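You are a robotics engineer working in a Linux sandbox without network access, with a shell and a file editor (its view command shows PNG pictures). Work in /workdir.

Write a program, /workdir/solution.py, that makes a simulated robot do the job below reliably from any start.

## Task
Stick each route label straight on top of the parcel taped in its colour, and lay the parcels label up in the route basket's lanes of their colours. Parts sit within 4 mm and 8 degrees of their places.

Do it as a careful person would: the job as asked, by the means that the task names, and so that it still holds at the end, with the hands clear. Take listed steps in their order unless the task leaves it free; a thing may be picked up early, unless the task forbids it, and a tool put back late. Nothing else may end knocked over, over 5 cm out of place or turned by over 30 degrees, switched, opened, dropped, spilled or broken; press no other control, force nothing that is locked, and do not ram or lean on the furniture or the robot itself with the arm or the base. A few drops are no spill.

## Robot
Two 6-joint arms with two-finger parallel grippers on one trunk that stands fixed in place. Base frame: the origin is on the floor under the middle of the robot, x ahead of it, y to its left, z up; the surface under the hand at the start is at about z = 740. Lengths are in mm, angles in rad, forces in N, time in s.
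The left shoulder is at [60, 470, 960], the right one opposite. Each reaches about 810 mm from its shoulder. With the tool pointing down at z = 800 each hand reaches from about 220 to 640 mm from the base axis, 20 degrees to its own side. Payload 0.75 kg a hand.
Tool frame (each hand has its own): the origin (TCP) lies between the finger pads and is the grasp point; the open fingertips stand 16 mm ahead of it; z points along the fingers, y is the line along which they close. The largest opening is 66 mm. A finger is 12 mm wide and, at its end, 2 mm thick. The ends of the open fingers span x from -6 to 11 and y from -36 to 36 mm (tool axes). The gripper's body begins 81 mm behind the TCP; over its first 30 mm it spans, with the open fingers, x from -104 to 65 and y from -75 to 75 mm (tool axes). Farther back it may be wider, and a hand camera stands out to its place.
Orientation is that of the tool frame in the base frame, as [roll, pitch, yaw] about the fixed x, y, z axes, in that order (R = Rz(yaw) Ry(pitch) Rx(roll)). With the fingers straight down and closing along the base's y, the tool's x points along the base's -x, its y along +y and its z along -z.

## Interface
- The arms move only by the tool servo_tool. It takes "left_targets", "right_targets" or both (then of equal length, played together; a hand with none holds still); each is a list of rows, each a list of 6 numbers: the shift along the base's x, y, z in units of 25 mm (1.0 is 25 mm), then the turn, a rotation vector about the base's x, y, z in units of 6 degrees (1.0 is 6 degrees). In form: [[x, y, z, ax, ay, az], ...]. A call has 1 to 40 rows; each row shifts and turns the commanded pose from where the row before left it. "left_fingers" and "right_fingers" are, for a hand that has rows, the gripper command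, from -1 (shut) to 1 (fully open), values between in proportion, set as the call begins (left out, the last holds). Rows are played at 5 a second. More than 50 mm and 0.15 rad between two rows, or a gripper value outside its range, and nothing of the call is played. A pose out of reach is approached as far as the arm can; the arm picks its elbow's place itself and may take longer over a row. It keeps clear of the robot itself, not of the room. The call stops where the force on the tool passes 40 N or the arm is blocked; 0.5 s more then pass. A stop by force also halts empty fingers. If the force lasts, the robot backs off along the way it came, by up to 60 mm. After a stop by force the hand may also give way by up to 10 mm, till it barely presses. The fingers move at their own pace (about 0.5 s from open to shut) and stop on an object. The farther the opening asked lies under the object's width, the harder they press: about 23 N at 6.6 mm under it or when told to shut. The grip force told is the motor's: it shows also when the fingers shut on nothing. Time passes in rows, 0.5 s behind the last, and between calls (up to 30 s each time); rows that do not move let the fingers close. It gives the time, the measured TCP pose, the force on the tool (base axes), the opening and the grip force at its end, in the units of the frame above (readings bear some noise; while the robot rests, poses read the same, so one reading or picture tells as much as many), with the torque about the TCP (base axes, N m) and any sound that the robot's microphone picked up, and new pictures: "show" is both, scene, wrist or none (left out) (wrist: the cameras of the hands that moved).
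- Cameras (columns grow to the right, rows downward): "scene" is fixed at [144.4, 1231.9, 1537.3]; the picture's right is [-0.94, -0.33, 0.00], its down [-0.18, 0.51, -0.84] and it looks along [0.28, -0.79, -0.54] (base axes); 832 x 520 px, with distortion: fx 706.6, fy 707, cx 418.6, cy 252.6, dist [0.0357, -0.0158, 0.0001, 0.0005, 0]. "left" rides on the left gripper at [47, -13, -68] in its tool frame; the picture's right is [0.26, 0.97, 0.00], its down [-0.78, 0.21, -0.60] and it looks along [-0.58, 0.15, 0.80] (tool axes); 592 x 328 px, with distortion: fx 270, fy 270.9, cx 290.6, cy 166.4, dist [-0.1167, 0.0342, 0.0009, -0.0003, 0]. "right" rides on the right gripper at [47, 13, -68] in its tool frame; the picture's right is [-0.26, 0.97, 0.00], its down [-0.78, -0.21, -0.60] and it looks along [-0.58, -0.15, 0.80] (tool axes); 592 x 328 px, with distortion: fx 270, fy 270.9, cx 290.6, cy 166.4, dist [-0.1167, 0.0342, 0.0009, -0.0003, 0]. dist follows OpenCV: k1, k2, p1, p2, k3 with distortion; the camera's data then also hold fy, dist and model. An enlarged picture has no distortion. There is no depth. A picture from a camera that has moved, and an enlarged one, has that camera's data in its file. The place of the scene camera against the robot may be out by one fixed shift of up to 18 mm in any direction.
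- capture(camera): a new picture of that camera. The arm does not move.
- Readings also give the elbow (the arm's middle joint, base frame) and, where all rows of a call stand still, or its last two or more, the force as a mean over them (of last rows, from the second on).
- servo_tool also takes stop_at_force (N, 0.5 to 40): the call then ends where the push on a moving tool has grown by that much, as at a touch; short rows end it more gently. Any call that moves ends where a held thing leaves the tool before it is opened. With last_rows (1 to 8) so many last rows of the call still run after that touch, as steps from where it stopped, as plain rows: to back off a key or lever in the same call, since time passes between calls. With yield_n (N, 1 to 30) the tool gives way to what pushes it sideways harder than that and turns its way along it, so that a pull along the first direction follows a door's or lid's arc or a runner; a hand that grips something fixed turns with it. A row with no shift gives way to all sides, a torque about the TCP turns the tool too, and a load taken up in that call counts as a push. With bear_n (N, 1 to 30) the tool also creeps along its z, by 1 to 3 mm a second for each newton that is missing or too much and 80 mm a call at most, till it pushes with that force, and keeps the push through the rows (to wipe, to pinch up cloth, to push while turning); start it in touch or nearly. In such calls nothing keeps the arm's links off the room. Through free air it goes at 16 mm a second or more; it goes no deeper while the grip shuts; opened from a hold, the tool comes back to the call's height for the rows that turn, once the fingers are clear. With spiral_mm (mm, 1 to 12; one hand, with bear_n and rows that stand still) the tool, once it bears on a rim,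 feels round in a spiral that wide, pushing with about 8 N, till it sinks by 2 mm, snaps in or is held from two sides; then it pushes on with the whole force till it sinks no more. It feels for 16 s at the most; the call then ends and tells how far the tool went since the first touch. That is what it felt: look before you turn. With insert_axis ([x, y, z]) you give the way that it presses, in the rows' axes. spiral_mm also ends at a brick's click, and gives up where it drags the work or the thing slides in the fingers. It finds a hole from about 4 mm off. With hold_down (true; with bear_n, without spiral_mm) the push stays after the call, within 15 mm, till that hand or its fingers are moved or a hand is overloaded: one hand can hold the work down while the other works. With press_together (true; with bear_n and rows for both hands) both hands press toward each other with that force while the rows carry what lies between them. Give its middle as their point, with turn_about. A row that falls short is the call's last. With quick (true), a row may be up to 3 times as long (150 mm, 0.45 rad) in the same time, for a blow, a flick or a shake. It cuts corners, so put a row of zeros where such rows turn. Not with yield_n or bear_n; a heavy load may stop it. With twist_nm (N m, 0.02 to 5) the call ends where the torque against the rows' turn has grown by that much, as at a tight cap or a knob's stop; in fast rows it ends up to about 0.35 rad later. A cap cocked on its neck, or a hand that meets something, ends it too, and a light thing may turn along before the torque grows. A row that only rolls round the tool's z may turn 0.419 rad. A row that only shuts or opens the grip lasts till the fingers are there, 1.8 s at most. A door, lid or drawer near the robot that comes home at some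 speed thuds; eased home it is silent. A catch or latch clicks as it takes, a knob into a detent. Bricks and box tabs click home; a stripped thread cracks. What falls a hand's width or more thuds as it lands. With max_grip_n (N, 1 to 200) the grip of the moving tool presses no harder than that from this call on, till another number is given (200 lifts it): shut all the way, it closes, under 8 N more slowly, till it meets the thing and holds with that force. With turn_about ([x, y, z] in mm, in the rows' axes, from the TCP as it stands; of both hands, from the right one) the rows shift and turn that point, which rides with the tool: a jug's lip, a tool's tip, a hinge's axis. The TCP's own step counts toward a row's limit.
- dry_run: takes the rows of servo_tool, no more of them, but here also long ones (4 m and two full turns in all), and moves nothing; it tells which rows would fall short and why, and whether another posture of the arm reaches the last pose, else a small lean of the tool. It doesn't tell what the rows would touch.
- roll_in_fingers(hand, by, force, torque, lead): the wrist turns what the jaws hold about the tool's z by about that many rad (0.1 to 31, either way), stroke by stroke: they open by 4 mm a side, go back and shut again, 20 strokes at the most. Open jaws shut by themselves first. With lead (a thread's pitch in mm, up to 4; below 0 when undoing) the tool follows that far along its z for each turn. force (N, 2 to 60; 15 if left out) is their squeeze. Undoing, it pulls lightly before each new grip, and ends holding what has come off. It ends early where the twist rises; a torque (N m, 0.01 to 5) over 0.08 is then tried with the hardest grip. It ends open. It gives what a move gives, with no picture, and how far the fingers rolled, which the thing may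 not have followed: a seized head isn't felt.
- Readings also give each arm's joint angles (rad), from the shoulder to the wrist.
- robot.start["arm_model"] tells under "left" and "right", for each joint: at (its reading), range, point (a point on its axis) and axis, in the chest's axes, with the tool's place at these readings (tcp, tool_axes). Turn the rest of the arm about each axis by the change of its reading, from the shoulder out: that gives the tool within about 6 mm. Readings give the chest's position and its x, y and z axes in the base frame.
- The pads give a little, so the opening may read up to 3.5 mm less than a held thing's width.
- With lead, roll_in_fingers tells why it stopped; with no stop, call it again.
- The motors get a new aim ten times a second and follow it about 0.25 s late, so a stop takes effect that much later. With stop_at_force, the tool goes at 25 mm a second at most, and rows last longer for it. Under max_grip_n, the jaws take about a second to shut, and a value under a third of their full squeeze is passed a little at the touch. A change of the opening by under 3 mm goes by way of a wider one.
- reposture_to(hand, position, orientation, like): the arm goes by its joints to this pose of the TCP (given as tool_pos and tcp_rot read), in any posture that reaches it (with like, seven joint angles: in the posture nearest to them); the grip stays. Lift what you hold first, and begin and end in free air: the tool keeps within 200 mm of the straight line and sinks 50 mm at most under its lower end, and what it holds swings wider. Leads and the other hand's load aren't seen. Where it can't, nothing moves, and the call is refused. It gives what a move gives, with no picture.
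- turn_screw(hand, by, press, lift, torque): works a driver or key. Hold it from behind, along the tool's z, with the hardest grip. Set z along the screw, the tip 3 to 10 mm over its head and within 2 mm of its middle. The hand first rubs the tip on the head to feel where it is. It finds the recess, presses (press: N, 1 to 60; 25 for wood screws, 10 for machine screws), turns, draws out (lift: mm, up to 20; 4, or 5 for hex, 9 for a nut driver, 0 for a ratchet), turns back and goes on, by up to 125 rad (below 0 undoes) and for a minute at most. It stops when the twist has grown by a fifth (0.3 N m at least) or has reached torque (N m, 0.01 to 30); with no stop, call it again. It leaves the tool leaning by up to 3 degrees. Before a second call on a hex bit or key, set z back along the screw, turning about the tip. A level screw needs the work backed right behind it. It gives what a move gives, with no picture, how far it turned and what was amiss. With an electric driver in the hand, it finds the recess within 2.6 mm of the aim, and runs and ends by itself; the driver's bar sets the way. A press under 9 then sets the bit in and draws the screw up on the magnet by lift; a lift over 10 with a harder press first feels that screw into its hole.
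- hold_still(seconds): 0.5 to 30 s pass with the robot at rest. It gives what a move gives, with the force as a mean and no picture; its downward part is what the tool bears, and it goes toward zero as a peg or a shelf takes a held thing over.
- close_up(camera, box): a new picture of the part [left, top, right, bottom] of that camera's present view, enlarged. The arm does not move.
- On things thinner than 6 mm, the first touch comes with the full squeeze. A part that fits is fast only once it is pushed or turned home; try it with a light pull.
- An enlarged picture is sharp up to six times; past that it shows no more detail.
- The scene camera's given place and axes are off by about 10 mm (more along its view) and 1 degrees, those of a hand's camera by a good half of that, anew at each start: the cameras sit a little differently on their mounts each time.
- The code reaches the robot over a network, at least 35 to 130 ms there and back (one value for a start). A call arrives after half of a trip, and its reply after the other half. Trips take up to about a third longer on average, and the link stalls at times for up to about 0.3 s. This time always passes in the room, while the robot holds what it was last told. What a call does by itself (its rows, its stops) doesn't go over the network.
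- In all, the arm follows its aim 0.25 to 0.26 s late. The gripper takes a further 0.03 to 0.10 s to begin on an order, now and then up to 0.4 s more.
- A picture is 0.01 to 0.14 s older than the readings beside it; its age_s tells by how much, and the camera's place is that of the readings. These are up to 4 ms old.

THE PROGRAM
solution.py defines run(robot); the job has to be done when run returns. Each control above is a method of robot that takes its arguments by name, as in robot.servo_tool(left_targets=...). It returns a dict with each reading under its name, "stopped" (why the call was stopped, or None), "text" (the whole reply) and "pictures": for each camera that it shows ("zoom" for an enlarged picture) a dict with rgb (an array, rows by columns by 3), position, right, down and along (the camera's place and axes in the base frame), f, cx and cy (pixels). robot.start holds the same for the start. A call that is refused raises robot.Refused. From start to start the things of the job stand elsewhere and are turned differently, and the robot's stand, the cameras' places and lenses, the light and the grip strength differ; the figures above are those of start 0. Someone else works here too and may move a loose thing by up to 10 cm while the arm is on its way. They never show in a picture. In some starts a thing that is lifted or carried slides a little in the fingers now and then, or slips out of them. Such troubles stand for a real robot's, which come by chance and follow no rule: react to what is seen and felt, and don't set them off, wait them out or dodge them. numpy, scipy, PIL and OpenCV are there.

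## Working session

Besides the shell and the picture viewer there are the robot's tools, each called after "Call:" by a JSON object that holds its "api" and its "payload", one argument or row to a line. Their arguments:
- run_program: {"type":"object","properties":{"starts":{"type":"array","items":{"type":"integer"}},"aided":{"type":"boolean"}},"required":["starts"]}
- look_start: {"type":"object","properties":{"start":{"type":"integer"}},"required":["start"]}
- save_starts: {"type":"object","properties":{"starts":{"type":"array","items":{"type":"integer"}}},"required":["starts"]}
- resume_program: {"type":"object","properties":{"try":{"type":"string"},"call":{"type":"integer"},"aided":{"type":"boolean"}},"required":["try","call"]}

Start 0 reads:
time: 0.0
left_tool_pos: [332.7, 119.3, 995.1]
left_tcp_rot: [3.124, -0.012, 3.138]
left_wrist_force: [-0.4, 0.3, -0.2]
left_ft_torque: [0.01, 0.0, 0.02]
left_width: 65.9
left_grip_force: 0.0
left_joint angles: [0.911, 0.318, 0.0, 1.358, 0.0, 1.487, 0.906]
left_elbow: [152.0, 350.9, 1226.1]
right_tool_pos: [335.6, -108.7, 1040.1]
right_tcp_rot: [-3.124, -0.014, -3.136]
right_wrist_force: [-0.1, 0.1, 0.3]
right_ft_torque: [-0.02, 0.01, 0.0]
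right_width: 65.9
right_grip_force: 0.0
right_joint angles: [0.918, 0.353, 0.0, 1.155, 0.002, 1.656, 0.913]
right_elbow: [156.9, -343.0, 1221.0]
chest position: [0.0, -0.1, 959.9]
chest axes: [[1.0, 0.0, 0.0], [0.0, 1.0, 0.0], [0.0, 0.0, 1.0]]
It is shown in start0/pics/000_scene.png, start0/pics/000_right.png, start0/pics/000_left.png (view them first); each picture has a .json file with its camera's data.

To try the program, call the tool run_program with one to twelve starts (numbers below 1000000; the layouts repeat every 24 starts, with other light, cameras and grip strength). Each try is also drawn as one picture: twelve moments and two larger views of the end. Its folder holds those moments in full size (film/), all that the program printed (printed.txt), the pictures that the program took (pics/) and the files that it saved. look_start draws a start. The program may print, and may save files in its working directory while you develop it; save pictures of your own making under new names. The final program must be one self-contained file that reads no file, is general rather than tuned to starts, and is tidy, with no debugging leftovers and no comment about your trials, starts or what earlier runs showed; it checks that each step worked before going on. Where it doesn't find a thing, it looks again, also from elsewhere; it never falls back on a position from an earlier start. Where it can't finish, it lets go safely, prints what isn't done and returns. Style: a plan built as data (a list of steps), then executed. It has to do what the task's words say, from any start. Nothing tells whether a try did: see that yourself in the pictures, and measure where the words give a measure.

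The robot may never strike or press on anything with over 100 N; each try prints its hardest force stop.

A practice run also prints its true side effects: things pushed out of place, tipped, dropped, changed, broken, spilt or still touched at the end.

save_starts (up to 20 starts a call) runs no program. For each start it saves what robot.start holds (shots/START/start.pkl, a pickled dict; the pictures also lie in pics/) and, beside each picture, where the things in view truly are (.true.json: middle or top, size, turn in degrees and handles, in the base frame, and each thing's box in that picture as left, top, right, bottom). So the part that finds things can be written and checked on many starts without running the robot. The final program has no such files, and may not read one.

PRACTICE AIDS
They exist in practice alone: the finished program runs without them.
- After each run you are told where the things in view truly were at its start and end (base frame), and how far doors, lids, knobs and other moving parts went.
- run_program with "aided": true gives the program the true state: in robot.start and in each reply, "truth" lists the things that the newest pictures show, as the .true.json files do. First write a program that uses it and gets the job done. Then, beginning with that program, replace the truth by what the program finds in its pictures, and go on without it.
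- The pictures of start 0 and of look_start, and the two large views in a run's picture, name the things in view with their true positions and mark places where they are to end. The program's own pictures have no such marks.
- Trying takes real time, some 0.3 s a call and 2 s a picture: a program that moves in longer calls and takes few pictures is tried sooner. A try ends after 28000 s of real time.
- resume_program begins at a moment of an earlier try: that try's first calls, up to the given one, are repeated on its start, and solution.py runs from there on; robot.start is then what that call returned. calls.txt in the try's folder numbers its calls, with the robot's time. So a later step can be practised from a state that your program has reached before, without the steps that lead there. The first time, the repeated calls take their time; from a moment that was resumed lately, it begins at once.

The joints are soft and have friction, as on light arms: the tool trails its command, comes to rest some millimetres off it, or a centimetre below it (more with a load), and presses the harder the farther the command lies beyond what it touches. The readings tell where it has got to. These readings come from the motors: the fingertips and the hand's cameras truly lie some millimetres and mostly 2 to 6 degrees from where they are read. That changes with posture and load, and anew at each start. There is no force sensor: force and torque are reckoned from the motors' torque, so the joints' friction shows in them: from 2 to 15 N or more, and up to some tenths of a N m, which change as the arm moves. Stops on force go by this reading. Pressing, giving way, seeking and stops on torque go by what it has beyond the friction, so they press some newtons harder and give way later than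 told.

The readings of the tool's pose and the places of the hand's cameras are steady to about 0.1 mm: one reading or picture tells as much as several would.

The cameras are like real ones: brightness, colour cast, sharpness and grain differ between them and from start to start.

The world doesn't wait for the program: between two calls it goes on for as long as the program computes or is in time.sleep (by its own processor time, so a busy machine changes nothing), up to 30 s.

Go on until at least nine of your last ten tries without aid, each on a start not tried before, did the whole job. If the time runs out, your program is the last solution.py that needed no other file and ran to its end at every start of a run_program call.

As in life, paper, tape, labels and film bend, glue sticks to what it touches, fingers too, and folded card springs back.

```bash
cd /workdir; ls -laR . | head -50; for f in start0/pics/*.json; do echo $f; cat $f; echo; done; nproc; free -g; python3 -V
```

```text
.:
total 16
drwxr-xr-x  4 agent agent 4096 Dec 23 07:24 .
drwxr-xr-x 22 root  root  4096 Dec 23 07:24 ..
drwxr-xr-x  2 agent agent 4096 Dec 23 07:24 pics
drwxr-xr-x  3 agent agent 4096 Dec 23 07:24 start0

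./pics:
total 8
drwxr-xr-x 2 agent agent 4096 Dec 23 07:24 .
drwxr-xr-x 4 agent agent 4096 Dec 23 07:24 ..

./start0:
total 12
drwxr-xr-x 3 agent agent 4096 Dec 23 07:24 .
drwxr-xr-x 4 agent agent 4096 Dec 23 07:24 ..
drwxr-xr-x 2 agent agent 4096 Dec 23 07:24 pics

./start0/pics:
total 1132
drwxr-xr-x 2 agent agent   4096 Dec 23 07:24 .
drwxr-xr-x 3 agent agent   4096 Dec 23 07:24 ..
-rw-r--r-- 1 agent agent    274 Jan  1  1970 000_left.json
-rw-r--r-- 1 agent agent 249929 Jan  1  1970 000_left.png
-rw-r--r-- 1 agent agent    276 Jan  1  1970 000_right.json
-rw-r--r-- 1 agent agent 220444 Jan  1  1970 000_right.png
-rw-r--r-- 1 agent agent    275 Jan  1  1970 000_scene.json
-rw-r--r-- 1 agent agent 659535 Jan  1  1970 000_scene.png
start0/pics/000_left.json
{"position": [285.5, 105.9, 1063.8], "right": [-0.2546, 0.9668, 0.0211], "down": [0.7837, 0.1934, 0.5902], "along": [0.5666, 0.1668, -0.807], "f": 270.0, "cx": 290.6, "cy": 166.4, "fy": 270.9, "dist": [-0.1167, 0.0342, 0.0009, -0.0003, 0], "model": "radial", "age_s": 0.036}
start0/pics/000_right.json
{"position": [288.2, -95.4, 1107.8], "right": [0.2492, 0.9683, -0.0196], "down": [0.7856, -0.1902, 0.5887], "along": [0.5664, -0.1621, -0.808], "f": 270.0, "cx": 290.6, "cy": 166.4, "fy": 270.9, "dist": [-0.1167, 0.0342, 0.0009, -0.0003, 0], "model": "radial", "age_s": 0.031}
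start0/pics/000_scene.json
{"position": [144.4, 1231.9, 1537.3], "right": [-0.9434, -0.3317, 0.0], "down": [-0.1794, 0.5104, -0.841], "along": [0.2789, -0.7934, -0.5411], "f": 706.6, "cx": 418.6, "cy": 252.6, "fy": 707.0, "dist": [0.0357, -0.0158, 0.0001, 0.0005, 0], "model": "radial", "age_s": 0.013}
2
               total        used        free      shared  buff/cache   available
Mem:               3           0           3           0           0           3
Swap:              0           0           0
Python 3.13.15
```

View /workdir/start0/pics/000_scene.png

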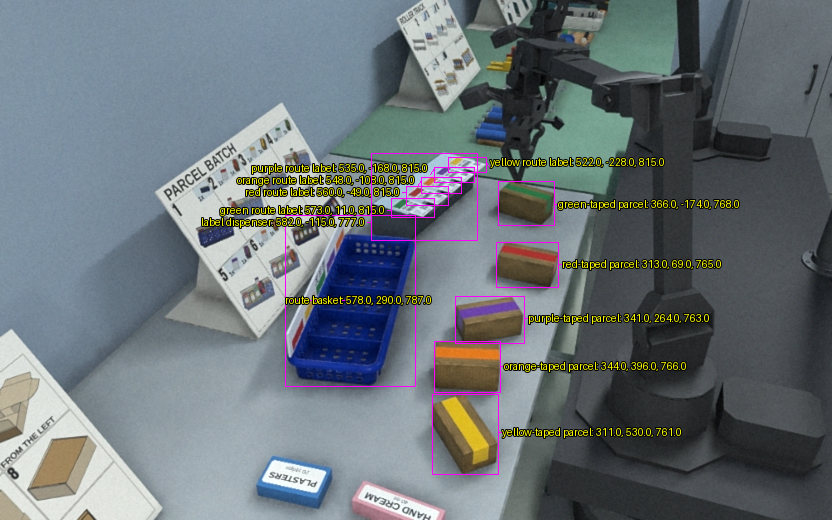

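View /workdir/start0/pics/000_left.png

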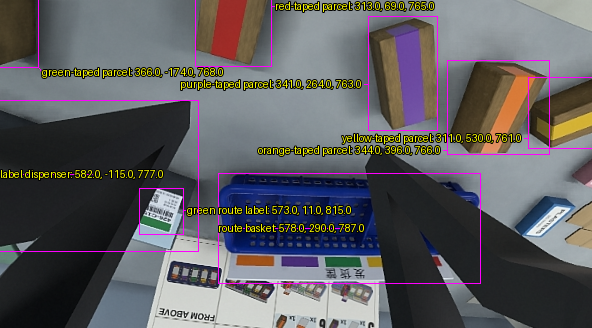

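View /workdir/start0/pics/000_right.png

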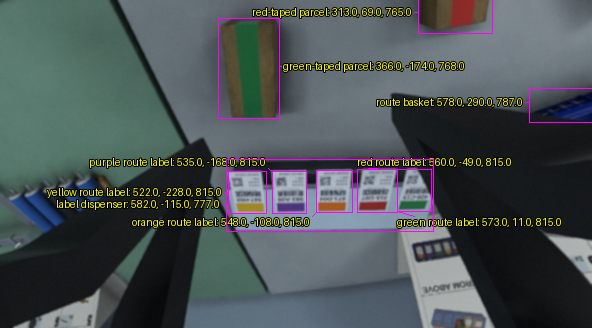

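Call:
{"api": "save_starts", "payload": {
  "starts": [0,1,2,3,4,5,6,7,8,9,10,11]
}}

```text
shots/0: start.pkl, pics/000_scene.true.json, pics/000_right.true.json, pics/000_left.true.json
shots/1: start.pkl, pics/000_scene.true.json, pics/000_right.true.json, pics/000_left.true.json
shots/2: start.pkl, pics/000_scene.true.json, pics/000_right.true.json, pics/000_left.true.json
shots/3: start.pkl, pics/000_scene.true.json, pics/000_right.true.json, pics/000_left.true.json
shots/4: start.pkl, pics/000_scene.true.json, pics/000_right.true.json, pics/000_left.true.json
shots/5: start.pkl, pics/000_scene.true.json, pics/000_right.true.json, pics/000_left.true.json
shots/6: start.pkl, pics/000_scene.true.json, pics/000_right.true.json, pics/000_left.true.json
shots/7: start.pkl, pics/000_scene.true.json, pics/000_right.true.json, pics/000_left.true.json
shots/8: start.pkl, pics/000_scene.true.json, pics/000_right.true.json, pics/000_left.true.json
shots/9: start.pkl, pics/000_scene.true.json, pics/000_right.true.json, pics/000_left.true.json
shots/10: start.pkl, pics/000_scene.true.json, pics/000_right.true.json, pics/000_left.true.json
shots/11: start.pkl, pics/000_scene.true.json, pics/000_right.true.json, pics/000_left.true.json
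```

Call:
{"api": "look_start", "payload": {
  "start": 1
}}

```text
time: 0.0
left_tool_pos: [367.2, 199.9, 991.1]
left_tcp_rot: [3.128, -0.016, 3.138]
left_wrist_force: [-0.2, -0.3, 0.0]
left_ft_torque: [0.04, -0.01, 0.0]
left_width: 65.9
left_grip_force: 0.1
left_joint angles: [0.721, 0.199, 0.0, 1.545, 0.0, 1.419, 0.717]
left_elbow: [148.0, 392.0, 1242.1]
right_tool_pos: [373.3, -186.4, 1020.6]
right_tcp_rot: [-3.128, -0.016, -3.138]
right_wrist_force: [-0.5, 0.3, -0.4]
right_ft_torque: [-0.01, -0.03, 0.03]
right_width: 65.9
right_grip_force: 0.1
right_joint angles: [0.735, 0.236, 0.0, 1.395, 0.0, 1.534, 0.731]
right_elbow: [155.2, -384.0, 1238.3]
chest position: [-0.0, 0.1, 960.0]
chest axes: [[1.0, 0.0, 0.0], [0.0, 1.0, 0.0], [0.0, 0.0, 1.0]]
pictures: runs/002_start1/pics/000_scene.png, runs/002_start1/pics/000_right.png, runs/002_start1/pics/000_left.png
```

Call:
{"api": "save_starts", "payload": {
  "starts": [12,13,14,15,16,17,18,19,20,21,22,23]
}}

```text
shots/12: start.pkl, pics/000_scene.true.json, pics/000_right.true.json, pics/000_left.true.json
shots/13: start.pkl, pics/000_scene.true.json, pics/000_right.true.json, pics/000_left.true.json
shots/14: start.pkl, pics/000_scene.true.json, pics/000_right.true.json, pics/000_left.true.json
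shots/15: start.pkl, pics/000_scene.true.json, pics/000_right.true.json, pics/000_left.true.json
shots/16: start.pkl, pics/000_scene.true.json, pics/000_right.true.json, pics/000_left.true.json
shots/17: start.pkl, pics/000_scene.true.json, pics/000_right.true.json, pics/000_left.true.json
shots/18: start.pkl, pics/000_scene.true.json, pics/000_right.true.json, pics/000_left.true.json
shots/19: start.pkl, pics/000_scene.true.json, pics/000_right.true.json, pics/000_left.true.json
shots/20: start.pkl, pics/000_scene.true.json, pics/000_right.true.json, pics/000_left.true.json
shots/21: start.pkl, pics/000_scene.true.json, pics/000_right.true.json, pics/000_left.true.json
shots/22: start.pkl, pics/000_scene.true.json, pics/000_right.true.json, pics/000_left.true.json
shots/23: start.pkl, pics/000_scene.true.json, pics/000_right.true.json, pics/000_left.true.json
```

View /workdir/runs/002_start1/pics/000_scene.png

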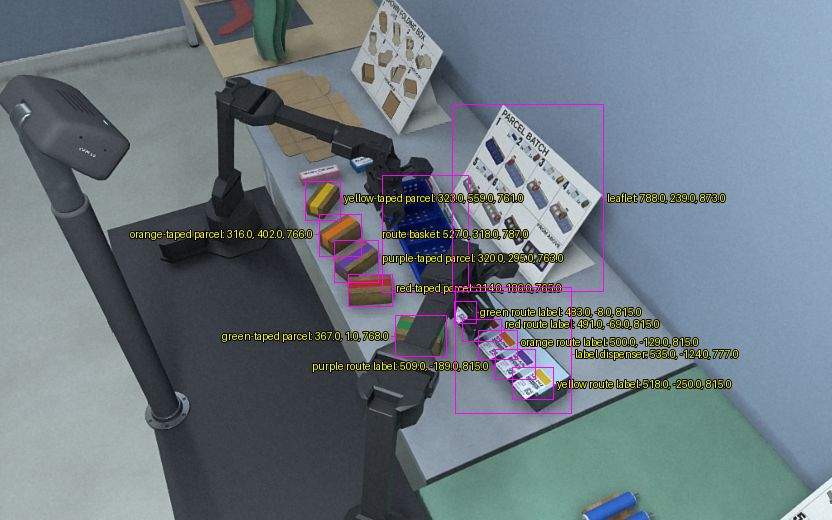

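```bash
cd /workdir; ls -R shots/0 runs; python3 -c "
import json
d=json.load(open('shots/0/pics/000_scene.true.json'))
for x in d: print(x) if isinstance(d,list) else print(x,d[x])
"; python3 -c "
import pickle
d=pickle.load(open('/workdir/shots/0/start.pkl','rb'))
for k,v in d.items():
    if k=='pictures':
        for c,p in v.items(): print(c,{a:(b if a!='rgb' else b.shape) for a,b in p.items()})
    else: print(k,v)
"
```

```text
runs:
002_start1

runs/002_start1:
pics

runs/002_start1/pics:
000_left.json
000_left.png
000_right.json
000_right.png
000_scene.json
000_scene.png

shots/0:
pics
start.pkl

shots/0/pics:
000_left.json
000_left.png
000_left.true.json
000_right.json
000_right.png
000_right.true.json
000_scene.json
000_scene.png
000_scene.true.json
time_s 0.0
things [{'name': 'route basket', 'centre': [578.0, 290.0, 787.0], 'size': [400.0, 156.0, 94.0], 'yaw': -79.0, 'tilt': 0, 'foot_top_z': [740.0, 834.0], 'box': [285, 215, 415, 386]}, {'name': 'red-taped parcel', 'centre': [313.0, 69.0, 765.0], 'size': [56.0, 108.0, 50.0], 'yaw': 88.0, 'tilt': 0, 'foot_top_z': [740.0, 790.0], 'box': [496, 242, 558, 287]}, {'name': 'red route label', 'centre': [560.0, -49.0, 815.0], 'size': [46.0, 78.0, 0.0], 'yaw': -102.0, 'tilt': 0, 'foot_top_z': [815.0, 816.0], 'box': [406, 186, 448, 205]}, {'name': 'yellow-taped parcel', 'centre': [311.0, 530.0, 761.0], 'size': [54.0, 104.0, 42.0], 'yaw': 43.0, 'tilt': 0, 'foot_top_z': [740.0, 782.0], 'box': [432, 394, 498, 474]}, {'name': 'yellow route label', 'centre': [522.0, -228.0, 815.0], 'size': [46.0, 78.0, 0.0], 'yaw': -102.0, 'tilt': 0, 'foot_top_z': [815.0, 816.0], 'box': [448, 157, 486, 172]}, {'name': 'green-taped parcel', 'centre': [366.0, -174.0, 768.0], 'size': [57.0, 110.0, 56.0], 'yaw': -104.0, 'tilt': 0, 'foot_top_z':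 [740.0, 796.0], 'box': [498, 181, 554, 225]}, {'name': 'green route label', 'centre': [573.0, 11.0, 815.0], 'size': [46.0, 78.0, 0.0], 'yaw': -102.0, 'tilt': 0, 'foot_top_z': [815.0, 816.0], 'box': [391, 198, 434, 217]}, {'name': 'purple-taped parcel', 'centre': [341.0, 264.0, 763.0], 'size': [55.0, 106.0, 46.0], 'yaw': 124.0, 'tilt': 0, 'foot_top_z': [740.0, 786.0], 'box': [455, 296, 524, 343]}, {'name': 'purple route label', 'centre': [535.0, -168.0, 815.0], 'size': [46.0, 78.0, 0.0], 'yaw': -102.0, 'tilt': 0, 'foot_top_z': [815.0, 816.0], 'box': [434, 167, 474, 182]}, {'name': 'orange-taped parcel', 'centre': [344.0, 396.0, 766.0], 'size': [56.0, 102.0, 53.0], 'yaw': -75.0, 'tilt': 0, 'foot_top_z': [740.0, 793.0], 'box': [434, 341, 500, 392]}, {'name': 'orange route label', 'centre': [548.0, -108.0, 815.0], 'size': [46.0, 78.0, 0.0], 'yaw': -102.0, 'tilt': 0, 'foot_top_z': [815.0, 816.0], 'box': [421, 177, 461, 193]}, {'name': 'label dispenser', 'centre': [582.0, -115.0, 777.0], 'size': [310.0, 98.0, 75.0], 'yaw': -102.0, 'tilt': 0, 'foot_top_z': [740.0, 815.0], 'box': [371, 153, 477, 240]}]
stopped None
text time: 0.0
left_tool_pos: [332.7, 119.3, 995.1]
left_tcp_rot: [3.124, -0.012, 3.138]
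left_wrist_force: [-0.4, 0.3, -0.2]
left_ft_torque: [0.01, 0.0, 0.02]
left_width: 65.9
left_grip_force: 0.0
left_joint angles: [0.911, 0.318, 0.0, 1.358, 0.0, 1.487, 0.906]
left_elbow: [152.0, 350.9, 1226.1]
right_tool_pos: [335.6, -108.7, 1040.1]
right_tcp_rot: [-3.124, -0.014, -3.136]
right_wrist_force: [-0.1, 0.1, 0.3]
right_ft_torque: [-0.02, 0.01, 0.0]
right_width: 65.9
right_grip_force: 0.0
right_joint angles: [0.918, 0.353, 0.0, 1.155, 0.002, 1.656, 0.913]
right_elbow: [156.9, -343.0, 1221.0]
chest position: [0.0, -0.1, 959.9]
chest axes: [[1.0, 0.0, 0.0], [0.0, 1.0, 0.0], [0.0, 0.0, 1.0]]
time 0.0
left_tool_pos [332.7, 119.3, 995.1]
left_tcp_rot [3.124, -0.012, 3.138]
left_wrist_force [-0.4, 0.3, -0.2]
left_ft_torque [0.01, 0.0, 0.02]
left_width 65.9
left_grip_force 0.0
left_joint angles [0.911, 0.318, 0.0, 1.358, 0.0, 1.487, 0.906]
left_elbow [152.0, 350.9, 1226.1]
right_tool_pos [335.6, -108.7, 1040.1]
right_tcp_rot [-3.124, -0.014, -3.136]
right_wrist_force [-0.1, 0.1, 0.3]
right_ft_torque [-0.02, 0.01, 0.0]
right_width 65.9
right_grip_force 0.0
right_joint angles [0.918, 0.353, 0.0, 1.155, 0.002, 1.656, 0.913]
right_elbow [156.9, -343.0, 1221.0]
chest position [0.0, -0.1, 959.9]
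chest axes [[1.0, 0.0, 0.0], [0.0, 1.0, 0.0], [0.0, 0.0, 1.0]]
scene {'position': array([ 144.4, 1231.9, 1537.3]), 'right': array([-0.9434, -0.3317,  0.    ]), 'down': array([-0.1794,  0.5104, -0.841 ]), 'along': array([ 0.2789, -0.7934, -0.5411]), 'f': 706.6, 'cx': 418.6, 'cy': 252.6, 'fy': 707.0, 'dist': array([ 0.0357, -0.0158,  0.0001,  0.0005,  0.    ]), 'model': 'radial', 'age_s': 0.013, 'rgb': (520, 832, 3)}
right {'position': array([ 288.2,  -95.4, 1107.8]), 'right': array([ 0.2492,  0.9683, -0.0196]), 'down': array([ 0.7856, -0.1902,  0.5887]), 'along': array([ 0.5664, -0.1621, -0.808 ]), 'f': 270.0, 'cx': 290.6, 'cy': 166.4, 'fy': 270.9, 'dist': array([-0.1167,  0.0342,  0.0009, -0.0003,  0.    ]), 'model': 'radial', 'age_s': 0.031, 'rgb': (328, 592, 3)}
left {'position': array([ 285.5,  105.9, 1063.8]), 'right': array([-0.2546,  0.9668,  0.0211]), 'down': array([0.7837, 0.1934, 0.5902]), 'along': array([ 0.5666,  0.1668, -0.807 ]), 'f': 270.0, 'cx': 290.6, 'cy': 166.4, 'fy': 270.9, 'dist': array([-0.1167,  0.0342,  0.0009, -0.0003,  0.    ]), 'model': 'radial', 'age_s': 0.036, 'rgb': (328, 592, 3)}
arm_model {'left': {'at': [0.91036, 0.318, 0.0, 1.35822, 0.00017, 1.48754, 0.90617], 'range': [[-3.05433, 3.05433], [-1.81514, 1.22173], [0.0, 0.0], [0.03491, 3.10669], [-3.05433, 3.05433], [-1.8326, 2.19911], [-3.05433, 3.05433]], 'point': [[60.0, 470.0, -48.0], [60.0, 470.0, 0.0], [60.0, 470.0, 0.0], [152.2, 351.3, 266.3], [274.2, 194.2, 245.3], [335.3, 115.7, 234.8], [333.8, 117.5, 130.0]], 'axis': [[0.0, 0.0, -1.0], [0.7897, 0.6135, 0.0], [0.0, 0.0, 0.0], [0.7897, 0.6135, 0.0], [-0.61, 0.7853, 0.1053], [0.7897, 0.6135, -0.0001], [0.0137, -0.0174, 0.9998]], 'slides': [False, False, False, False, False, False, False], 'tcp': [332.6, 119.1, 35.1], 'tool_axes': [[-0.9999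, 0.0032, 0.0129], [0.0034, 0.9998, 0.0174], [-0.0129, 0.0174, -0.9998]]}, 'right': {'at': [0.91874, 0.35273, 0.0, 1.15576, 0.00122, 1.65632, 0.91298], 'range': [[-3.05433, 3.05433], [-1.81514, 1.22173], [0.0, 0.0], [0.03491, 3.10669], [-3.05433, 3.05433], [-1.8326, 2.19911], [-3.05433, 3.05433]], 'point': [[60.0, -470.0, -48.1], [60.0, -470.0, 0.0], [60.0, -470.0, 0.0], [156.8, -343.2, 261.0], [277.9, -184.5, 273.4], [338.5, -105.2, 279.6], [336.9, -107.1, 174.9]], 'axis': [[0.0, 0.0, 1.0], [-0.7949, 0.6068, 0.0], [0.0, 0.0, 0.0], [-0.7949, 0.6068, 0.0], [0.6056, 0.7933, 0.0623], [-0.7949, 0.6067, 0.0012], [-0.015, -0.0177, -0.9997]], 'slides': [False, False, False, False, False, False, False], 'tcp': [335.5, -108.7, 79.9], 'tool_axes': [[-0.9999, -0.005, 0.0143], [-0.0053, 0.9998, -0.0176], [-0.0142, -0.0177, -0.9997]]}}
```

```bash
cd /workdir; mkdir -p tmp; python3 -c "
import json,pickle,numpy as np
from PIL import Image
for s in range(24):
    th={}
    for c in ['scene','left','right']:
        for t in json.load(open(f'shots/{s}/pics/000_{c}.true.json'))['things']: th[t['name']]=t
    d=pickle.load(open(f'shots/{s}/start.pkl','rb'))
    print('==',s,'scene',d['pictures']['scene']['position'],'L',d['left_tool_pos'],'R',d['right_tool_pos'], d['chest position'])
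    for n in sorted(th,key=lambda n:(n.split()[-1],-th[n]['centre'][1])): t=th[n]; print('   ',n,t['centre'],t['size'],t['yaw'],t['foot_top_z'])
" > tmp/truths.txt; head -150 tmp/truths.txt
python3 -c "
import pickle,numpy as np
from PIL import Image
for k in range(4):
    ims=[pickle.load(open(f'/workdir/shots/{s}/start.pkl','rb'))['pictures']['scene']['rgb'] for s in range(6*k,6*k+6)]
    Image.fromarray(np.vstack([np.hstack(ims[i:i+2]) for i in (0,2,4)])).save(f'/workdir/tmp/scenes{k}.png')
"
```

```text
== 0 scene [ 144.4 1231.9 1537.3] L [332.7, 119.3, 995.1] R [335.6, -108.7, 1040.1] [0.0, -0.1, 959.9]
    route basket [578.0, 290.0, 787.0] [400.0, 156.0, 94.0] -79.0 [740.0, 834.0]
    label dispenser [582.0, -115.0, 777.0] [310.0, 98.0, 75.0] -102.0 [740.0, 815.0]
    green route label [573.0, 11.0, 815.0] [46.0, 78.0, 0.0] -102.0 [815.0, 816.0]
    red route label [560.0, -49.0, 815.0] [46.0, 78.0, 0.0] -102.0 [815.0, 816.0]
    orange route label [548.0, -108.0, 815.0] [46.0, 78.0, 0.0] -102.0 [815.0, 816.0]
    purple route label [535.0, -168.0, 815.0] [46.0, 78.0, 0.0] -102.0 [815.0, 816.0]
    yellow route label [522.0, -228.0, 815.0] [46.0, 78.0, 0.0] -102.0 [815.0, 816.0]
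    yellow-taped parcel [311.0, 530.0, 761.0] [54.0, 104.0, 42.0] 43.0 [740.0, 782.0]
    orange-taped parcel [344.0, 396.0, 766.0] [56.0, 102.0, 53.0] -75.0 [740.0, 793.0]
    purple-taped parcel [341.0, 264.0, 763.0] [55.0, 106.0, 46.0] 124.0 [740.0, 786.0]
    red-taped parcel [313.0, 69.0, 765.0] [56.0, 108.0, 50.0] 88.0 [740.0, 790.0]
    green-taped parcel [366.0, -174.0, 768.0] [57.0, 110.0, 56.0] -104.0 [740.0, 796.0]
== 1 scene [ -77.3 -905.3 2110.5] L [367.2, 199.9, 991.1] R [373.3, -186.4, 1020.6] [-0.0, 0.1, 960.0]
    route basket [527.0, 318.0, 787.0] [400.0, 156.0, 94.0] -96.0 [740.0, 834.0]
    label dispenser [535.0, -124.0, 777.0] [310.0, 98.0, 75.0] -82.0 [740.0, 815.0]
    green route label [483.0, -8.0, 815.0] [46.0, 78.0, 0.0] -82.0 [815.0, 816.0]
    red route label [491.0, -69.0, 815.0] [46.0, 78.0, 0.0] -82.0 [815.0, 816.0]
    orange route label [500.0, -129.0, 815.0] [46.0, 78.0, 0.0] -82.0 [815.0, 816.0]
    purple route label [509.0, -189.0, 815.0] [46.0, 78.0, 0.0] -82.0 [815.0, 816.0]
    yellow route label [518.0, -250.0, 815.0] [46.0, 78.0, 0.0] -82.0 [815.0, 816.0]
    leaflet [788.0, 239.0, 873.0] [420.0, 193.0, 265.0] -86.0 [740.0, 1005.0]
    yellow-taped parcel [323.0, 559.0, 761.0] [54.0, 104.0, 42.0] -48.0 [740.0, 782.0]
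    orange-taped parcel [316.0, 402.0, 766.0] [56.0, 102.0, 53.0] -70.0 [740.0, 793.0]
    purple-taped parcel [320.0, 295.0, 763.0] [55.0, 106.0, 46.0] -70.0 [740.0, 786.0]
    red-taped parcel [314.0, 186.0, 765.0] [56.0, 108.0, 50.0] -110.0 [740.0, 790.0]
    green-taped parcel [367.0, 1.0, 768.0] [57.0, 110.0, 56.0] -130.0 [740.0, 796.0]
== 2 scene [ -69.4 -773.  1583.3] L [319.7, 151.2, 1033.2] R [348.0, -688.0, 966.6] [0.0, 0.0, 960.0]
    route basket [561.0, 411.0, 787.0] [400.0, 156.0, 94.0] 99.0 [740.0, 834.0]
    green route label [527.0, 32.0, 815.0] [46.0, 78.0, 0.0] -97.0 [815.0, 816.0]
    red route label [520.0, -29.0, 815.0] [46.0, 78.0, 0.0] -97.0 [815.0, 816.0]
    orange route label [513.0, -90.0, 815.0] [46.0, 78.0, 0.0] -97.0 [815.0, 816.0]
    purple route label [506.0, -150.0, 815.0] [46.0, 78.0, 0.0] -97.0 [815.0, 816.0]
    yellow route label [499.0, -211.0, 815.0] [46.0, 78.0, 0.0] -97.0 [815.0, 816.0]
    yellow-taped parcel [350.0, 611.0, 761.0] [54.0, 104.0, 42.0] -23.0 [740.0, 782.0]
    orange-taped parcel [375.0, 434.0, 766.0] [56.0, 102.0, 53.0] 85.0 [740.0, 793.0]
    red-taped parcel [320.0, 277.0, 765.0] [56.0, 108.0, 50.0] -62.0 [740.0, 790.0]
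    purple-taped parcel [542.0, 134.0, 763.0] [55.0, 106.0, 46.0] -83.0 [740.0, 786.0]
    green-taped parcel [358.0, 72.0, 768.0] [57.0, 110.0, 56.0] 112.0 [740.0, 796.0]
    roller rest [525.0, -568.0, 746.0] [216.0, 90.0, 12.0] -90.0 [740.0, 751.0]
    track roller [525.0, -528.0, 762.0] [28.0, 28.0, 144.0] 90.0 [745.0, 778.0]
    brake roller [525.0, -565.0, 762.0] [28.0, 28.0, 144.0] 90.0 [745.0, 778.0]
== 3 scene [  32.3 -336.9 1530.8] L [322.6, 146.1, 1053.6] R [389.2, -147.6, 967.1] [0.1, -0.2, 959.9]
    route basket [527.0, 320.0, 787.0] [400.0, 156.0, 94.0] -82.0 [740.0, 834.0]
    label dispenser [507.0, -94.0, 777.0] [310.0, 98.0, 75.0] -87.0 [740.0, 815.0]
    green route label [466.0, 27.0, 815.0] [46.0, 78.0, 0.0] -87.0 [815.0, 816.0]
    red route label [469.0, -34.0, 815.0] [46.0, 78.0, 0.0] -87.0 [815.0, 816.0]
    orange route label [472.0, -95.0, 815.0] [46.0, 78.0, 0.0] -87.0 [815.0, 816.0]
    purple route label [474.0, -156.0, 815.0] [46.0, 78.0, 0.0] -87.0 [815.0, 816.0]
    yellow route label [477.0, -217.0, 815.0] [46.0, 78.0, 0.0] -87.0 [815.0, 816.0]
    yellow-taped parcel [336.0, 549.0, 761.0] [54.0, 104.0, 42.0] 6.0 [740.0, 782.0]
    purple-taped parcel [361.0, 333.0, 763.0] [55.0, 106.0, 46.0] -168.0 [740.0, 786.0]
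    orange-taped parcel [353.0, 196.0, 766.0] [56.0, 102.0, 53.0] -150.0 [740.0, 793.0]
    red-taped parcel [344.0, 17.0, 765.0] [56.0, 108.0, 50.0] -123.0 [740.0, 790.0]
    green-taped parcel [367.0, -155.0, 768.0] [57.0, 110.0, 56.0] -17.0 [740.0, 796.0]
== 4 scene [ 249.5  635.3 1606.1] L [261.1, 125.1, 1070.4] R [324.7, -138.3, 1028.2] [-0.1, 0.0, 960.0]
    route basket [559.0, 297.0, 787.0] [400.0, 156.0, 94.0] 71.0 [740.0, 834.0]
    label dispenser [603.0, -128.0, 777.0] [310.0, 98.0, 75.0] -82.0 [740.0, 815.0]
    green route label [552.0, -11.0, 815.0] [46.0, 78.0, 0.0] -82.0 [815.0, 816.0]
    red route label [560.0, -72.0, 815.0] [46.0, 78.0, 0.0] -82.0 [815.0, 816.0]
    orange route label [569.0, -132.0, 815.0] [46.0, 78.0, 0.0] -82.0 [815.0, 816.0]
    purple route label [577.0, -193.0, 815.0] [46.0, 78.0, 0.0] -82.0 [815.0, 816.0]
    yellow route label [585.0, -253.0, 815.0] [46.0, 78.0, 0.0] -82.0 [815.0, 816.0]
    yellow-taped parcel [330.0, 439.0, 761.0] [54.0, 104.0, 42.0] 143.0 [740.0, 782.0]
    orange-taped parcel [335.0, 269.0, 766.0] [56.0, 102.0, 53.0] -102.0 [740.0, 793.0]
    purple-taped parcel [318.0, 137.0, 763.0] [55.0, 106.0, 46.0] -69.0 [740.0, 786.0]
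    red-taped parcel [427.0, -5.0, 765.0] [56.0, 108.0, 50.0] 95.0 [740.0, 790.0]
    green-taped parcel [379.0, -200.0, 768.0] [57.0, 110.0, 56.0] -84.0 [740.0, 796.0]
== 5 scene [ 141.5  860.3 1364.6] L [338.2, 102.4, 1044.3] R [311.8, -166.6, 1045.7] [0.1, -0.0, 960.0]
    route basket [611.0, 295.0, 787.0] [400.0, 156.0, 94.0] -93.0 [740.0, 834.0]
    label dispenser [499.0, -170.0, 777.0] [310.0, 98.0, 75.0] -69.0 [740.0, 815.0]
    green route label [422.0, -69.0, 815.0] [46.0, 78.0, 0.0] -69.0 [815.0, 816.0]
    red route label [444.0, -126.0, 815.0] [46.0, 78.0, 0.0] -69.0 [815.0, 816.0]
    orange route label [466.0, -183.0, 815.0] [46.0, 78.0, 0.0] -69.0 [815.0, 816.0]
    purple route label [489.0, -240.0, 815.0] [46.0, 78.0, 0.0] -69.0 [815.0, 816.0]
    yellow route label [511.0, -296.0, 815.0] [46.0, 78.0, 0.0] -69.0 [815.0, 816.0]
    yellow-taped parcel [355.0, 507.0, 761.0] [54.0, 104.0, 42.0] 163.0 [740.0, 782.0]
    purple-taped parcel [435.0, 376.0, 763.0] [55.0, 106.0, 46.0] 76.0 [740.0, 786.0]
    orange-taped parcel [377.0, 236.0, 766.0] [56.0, 102.0, 53.0] -97.0 [740.0, 793.0]
    red-taped parcel [413.0, 140.0, 765.0] [56.0, 108.0, 50.0] -81.0 [740.0, 790.0]
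    green-taped parcel [323.0, -21.0, 768.0] [57.0, 110.0, 56.0] 13.0 [740.0, 796.0]
== 6 scene [ 183.1 -538.8 1430.5] L [368.8, 197.8, 1033.6] R [275.7, -87.4, 1069.3] [0.0, 0.1, 960.1]
    route basket [506.0, 315.0, 787.0] [400.0, 156.0, 94.0] -94.0 [740.0, 834.0]
    label dispenser [555.0, -124.0, 777.0] [310.0, 98.0, 75.0] -107.0 [740.0, 815.0]
    green route label [558.0, 3.0, 815.0] [46.0, 78.0, 0.0] -107.0 [815.0, 816.0]
    red route label [540.0, -56.0, 815.0] [46.0, 78.0, 0.0] -107.0 [815.0, 816.0]
    orange route label [522.0, -114.0, 815.0] [46.0, 78.0, 0.0] -107.0 [815.0, 816.0]
    purple route label [504.0, -172.0, 815.0] [46.0, 78.0, 0.0] -107.0 [815.0, 816.0]
    yellow route label [486.0, -230.0, 815.0] [46.0, 78.0, 0.0] -107.0 [815.0, 816.0]
    yellow-taped parcel [332.0, 514.0, 761.0] [54.0, 104.0, 42.0] -164.0 [740.0, 782.0]
    orange-taped parcel [324.0, 378.0, 766.0] [56.0, 102.0, 53.0] 71.0 [740.0, 793.0]
    purple-taped parcel [317.0, 234.0, 763.0] [55.0, 106.0, 46.0] -120.0 [740.0, 786.0]
    red-taped parcel [340.0, 108.0, 765.0] [56.0, 108.0, 50.0] -167.0 [740.0, 790.0]
    green-taped parcel [386.0, -29.0, 768.0] [57.0, 110.0, 56.0] -32.0 [740.0, 796.0]
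== 7 scene [ 218.4  581.9 1619.1] L [264.7, 118.5, 1074.6] R [264.7, -117.4, 1084.8] [0.0, 0.2, 960.0]
    route basket [559.0, 351.0, 787.0] [400.0, 156.0, 94.0] -87.0 [740.0, 834.0]
    label dispenser [538.0, -113.0, 777.0] [310.0, 98.0, 75.0] -94.0 [740.0, 815.0]
    green route label [511.0, 11.0, 815.0] [46.0, 78.0, 0.0] -94.0 [815.0, 816.0]
    red route label [507.0, -50.0, 815.0] [46.0, 78.0, 0.0] -94.0 [815.0, 816.0]
    orange route label [503.0, -111.0, 815.0] [46.0, 78.0, 0.0] -94.0 [815.0, 816.0]
    purple route label [499.0, -172.0, 815.0] [46.0, 78.0, 0.0] -94.0 [815.0, 816.0]
    yellow route label [494.0, -232.0, 815.0] [46.0, 78.0, 0.0] -94.0 [815.0, 816.0]
    yellow-taped parcel [346.0, 433.0, 761.0] [54.0, 104.0, 42.0] -93.0 [740.0, 782.0]
    purple-taped parcel [391.0, 315.0, 763.0] [55.0, 106.0, 46.0] -73.0 [740.0, 786.0]
    red-taped parcel [373.0, 199.0, 765.0] [56.0, 108.0, 50.0] -81.0 [740.0, 790.0]
    orange-taped parcel [349.0, 85.0, 766.0] [56.0, 102.0, 53.0] 91.0 [740.0, 793.0]
    green-taped parcel [374.0, -55.0, 768.0] [57.0, 110.0, 56.0] -119.0 [740.0, 796.0]
== 8 scene [  58.6  664.7 1458.7] L [277.1, 83.8, 1047.5] R [361.4, -208.6, 1019.0] [-0.1, -0.1, 960.1]
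    route basket [571.0, 201.0, 787.0] [400.0, 156.0, 94.0] -95.0 [740.0, 834.0]
    label dispenser [571.0, -225.0, 777.0] [310.0, 98.0, 75.0] -92.0 [740.0, 815.0]
    green route label [540.0, -102.0, 815.0] [46.0, 78.0, 0.0] -92.0 [815.0, 816.0]
    red route label [538.0, -163.0, 815.0] [46.0, 78.0, 0.0] -92.0 [815.0, 816.0]
    orange route label [536.0, -224.0, 815.0] [46.0, 78.0, 0.0] -92.0 [815.0, 816.0]
    purple route label [534.0, -285.0, 815.0] [46.0, 78.0, 0.0] -92.0 [815.0, 816.0]
    yellow route label [533.0, -346.0, 815.0] [46.0, 78.0, 0.0] -92.0 [815.0, 816.0]
    yellow-taped parcel [407.0, 449.0, 761.0] [54.0, 104.0, 42.0] 22.0 [740.0, 782.0]
    orange-taped parcel [324.0, 268.0, 766.0] [56.0, 102.0, 53.0] -93.0 [740.0, 793.0]
    purple-taped parcel [397.0, 183.0, 763.0] [55.0, 106.0, 46.0] -89.0 [740.0, 786.0]
    red-taped parcel [392.0, 76.0, 765.0] [56.0, 108.0, 50.0] -72.0 [740.0, 790.0]
    green-taped parcel [427.0, -85.0, 768.0] [57.0, 110.0, 56.0] -9.0 [740.0, 796.0]
== 9 scene [ 332.8  861.1 1502.4] L [262.0, 123.3, 1067.2] R [334.5, -113.0, 1025.0] [0.1, -0.1, 959.9]
    route basket [608.0, 366.0, 787.0] [400.0, 156.0, 94.0] -107.0 [740.0, 834.0]
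    label dispenser [532.0, -86.0, 777.0] [310.0, 98.0, 75.0] -107.0 [740.0, 815.0]
    green route label [535.0, 41.0, 815.0] [46.0, 78.0, 0.0] -107.0 [815.0, 816.0]
    red route label [517.0, -17.0, 815.0] [46.0, 78.0, 0.0] -107.0 [815.0, 816.0]
    orange route label [499.0, -76.0, 815.0] [46.0, 78.0, 0.0] -107.0 [815.0, 816.0]
    purple route label [481.0, -134.0, 815.0] [46.0, 78.0, 0.0] -107.0 [815.0, 816.0]
    yellow route label [463.0, -192.0, 815.0] [46.0, 78.0, 0.0] -107.0 [815.0, 816.0]
    yellow-taped parcel [425.0, 574.0, 761.0] [54.0, 104.0, 42.0] -6.0 [740.0, 782.0]
    orange-taped parcel [387.0, 431.0, 766.0] [56.0, 102.0, 53.0] -107.0 [740.0, 793.0]
    purple-taped parcel [420.0, 307.0, 763.0] [55.0, 106.0, 46.0] 11.0 [740.0, 786.0]
    green-taped parcel [346.0, 166.0, 768.0] [57.0, 110.0, 56.0] 31.0 [740.0, 796.0]
    red-taped parcel [383.0, -20.0, 765.0] [56.0, 108.0, 50.0] 3.0 [740.0, 790.0]
== 10 scene [ -92.4 -730.2 2148. ] L [394.2, 220.4, 1009.9] R [330.2, -124.0, 1003.8] [0.1, -0.2, 960.0]
    route basket [550.0, 348.0, 787.0] [400.0, 156.0, 94.0] 82.0 [740.0, 834.0]
    label dispenser [582.0, -89.0, 777.0] [310.0, 98.0, 75.0] -100.0 [740.0, 815.0]
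    green route label [569.0, 37.0, 815.0] [46.0, 78.0, 0.0] -100.0 [815.0, 816.0]
    red route label [558.0, -23.0, 815.0] [46.0, 78.0, 0.0] -100.0 [815.0, 816.0]
    orange route label [548.0, -83.0, 815.0] [46.0, 78.0, 0.0] -100.0 [815.0, 816.0]
    purple route label [537.0, -143.0, 815.0] [46.0, 78.0, 0.0] -100.0 [815.0, 816.0]
    yellow route label [527.0, -203.0, 815.0] [46.0, 78.0, 0.0] -100.0 [815.0, 816.0]
    leaflet [801.0, 179.0, 873.0] [420.0, 193.0, 265.0] -87.0 [740.0, 1005.0]
    yellow-taped parcel [354.0, 481.0, 761.0] [54.0, 104.0, 42.0] -56.0 [740.0, 782.0]
    orange-taped parcel [315.0, 304.0, 766.0] [56.0, 102.0, 53.0] -91.0 [740.0, 793.0]
    purple-taped parcel [341.0, 185.0, 763.0] [55.0, 106.0, 46.0] -10.0 [740.0, 786.0]
    green-taped parcel [335.0, 53.0, 768.0] [57.0, 110.0, 56.0] -174.0 [740.0, 796.0]
    red-taped parcel [318.0, -60.0, 765.0] [56.0, 108.0, 50.0] -84.0 [740.0, 790.0]
== 11 scene [ -63.1  992.8 1616.1] L [335.1, 113.1, 1013.5] R [307.7, -175.0, 1063.5] [0.0, -0.1, 960.0]
    route basket [573.0, 210.0, 787.0] [400.0, 156.0, 94.0] 92.0 [740.0, 834.0]
    label dispenser [618.0, -171.0, 777.0] [310.0, 98.0, 75.0] -73.0 [740.0, 815.0]
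```

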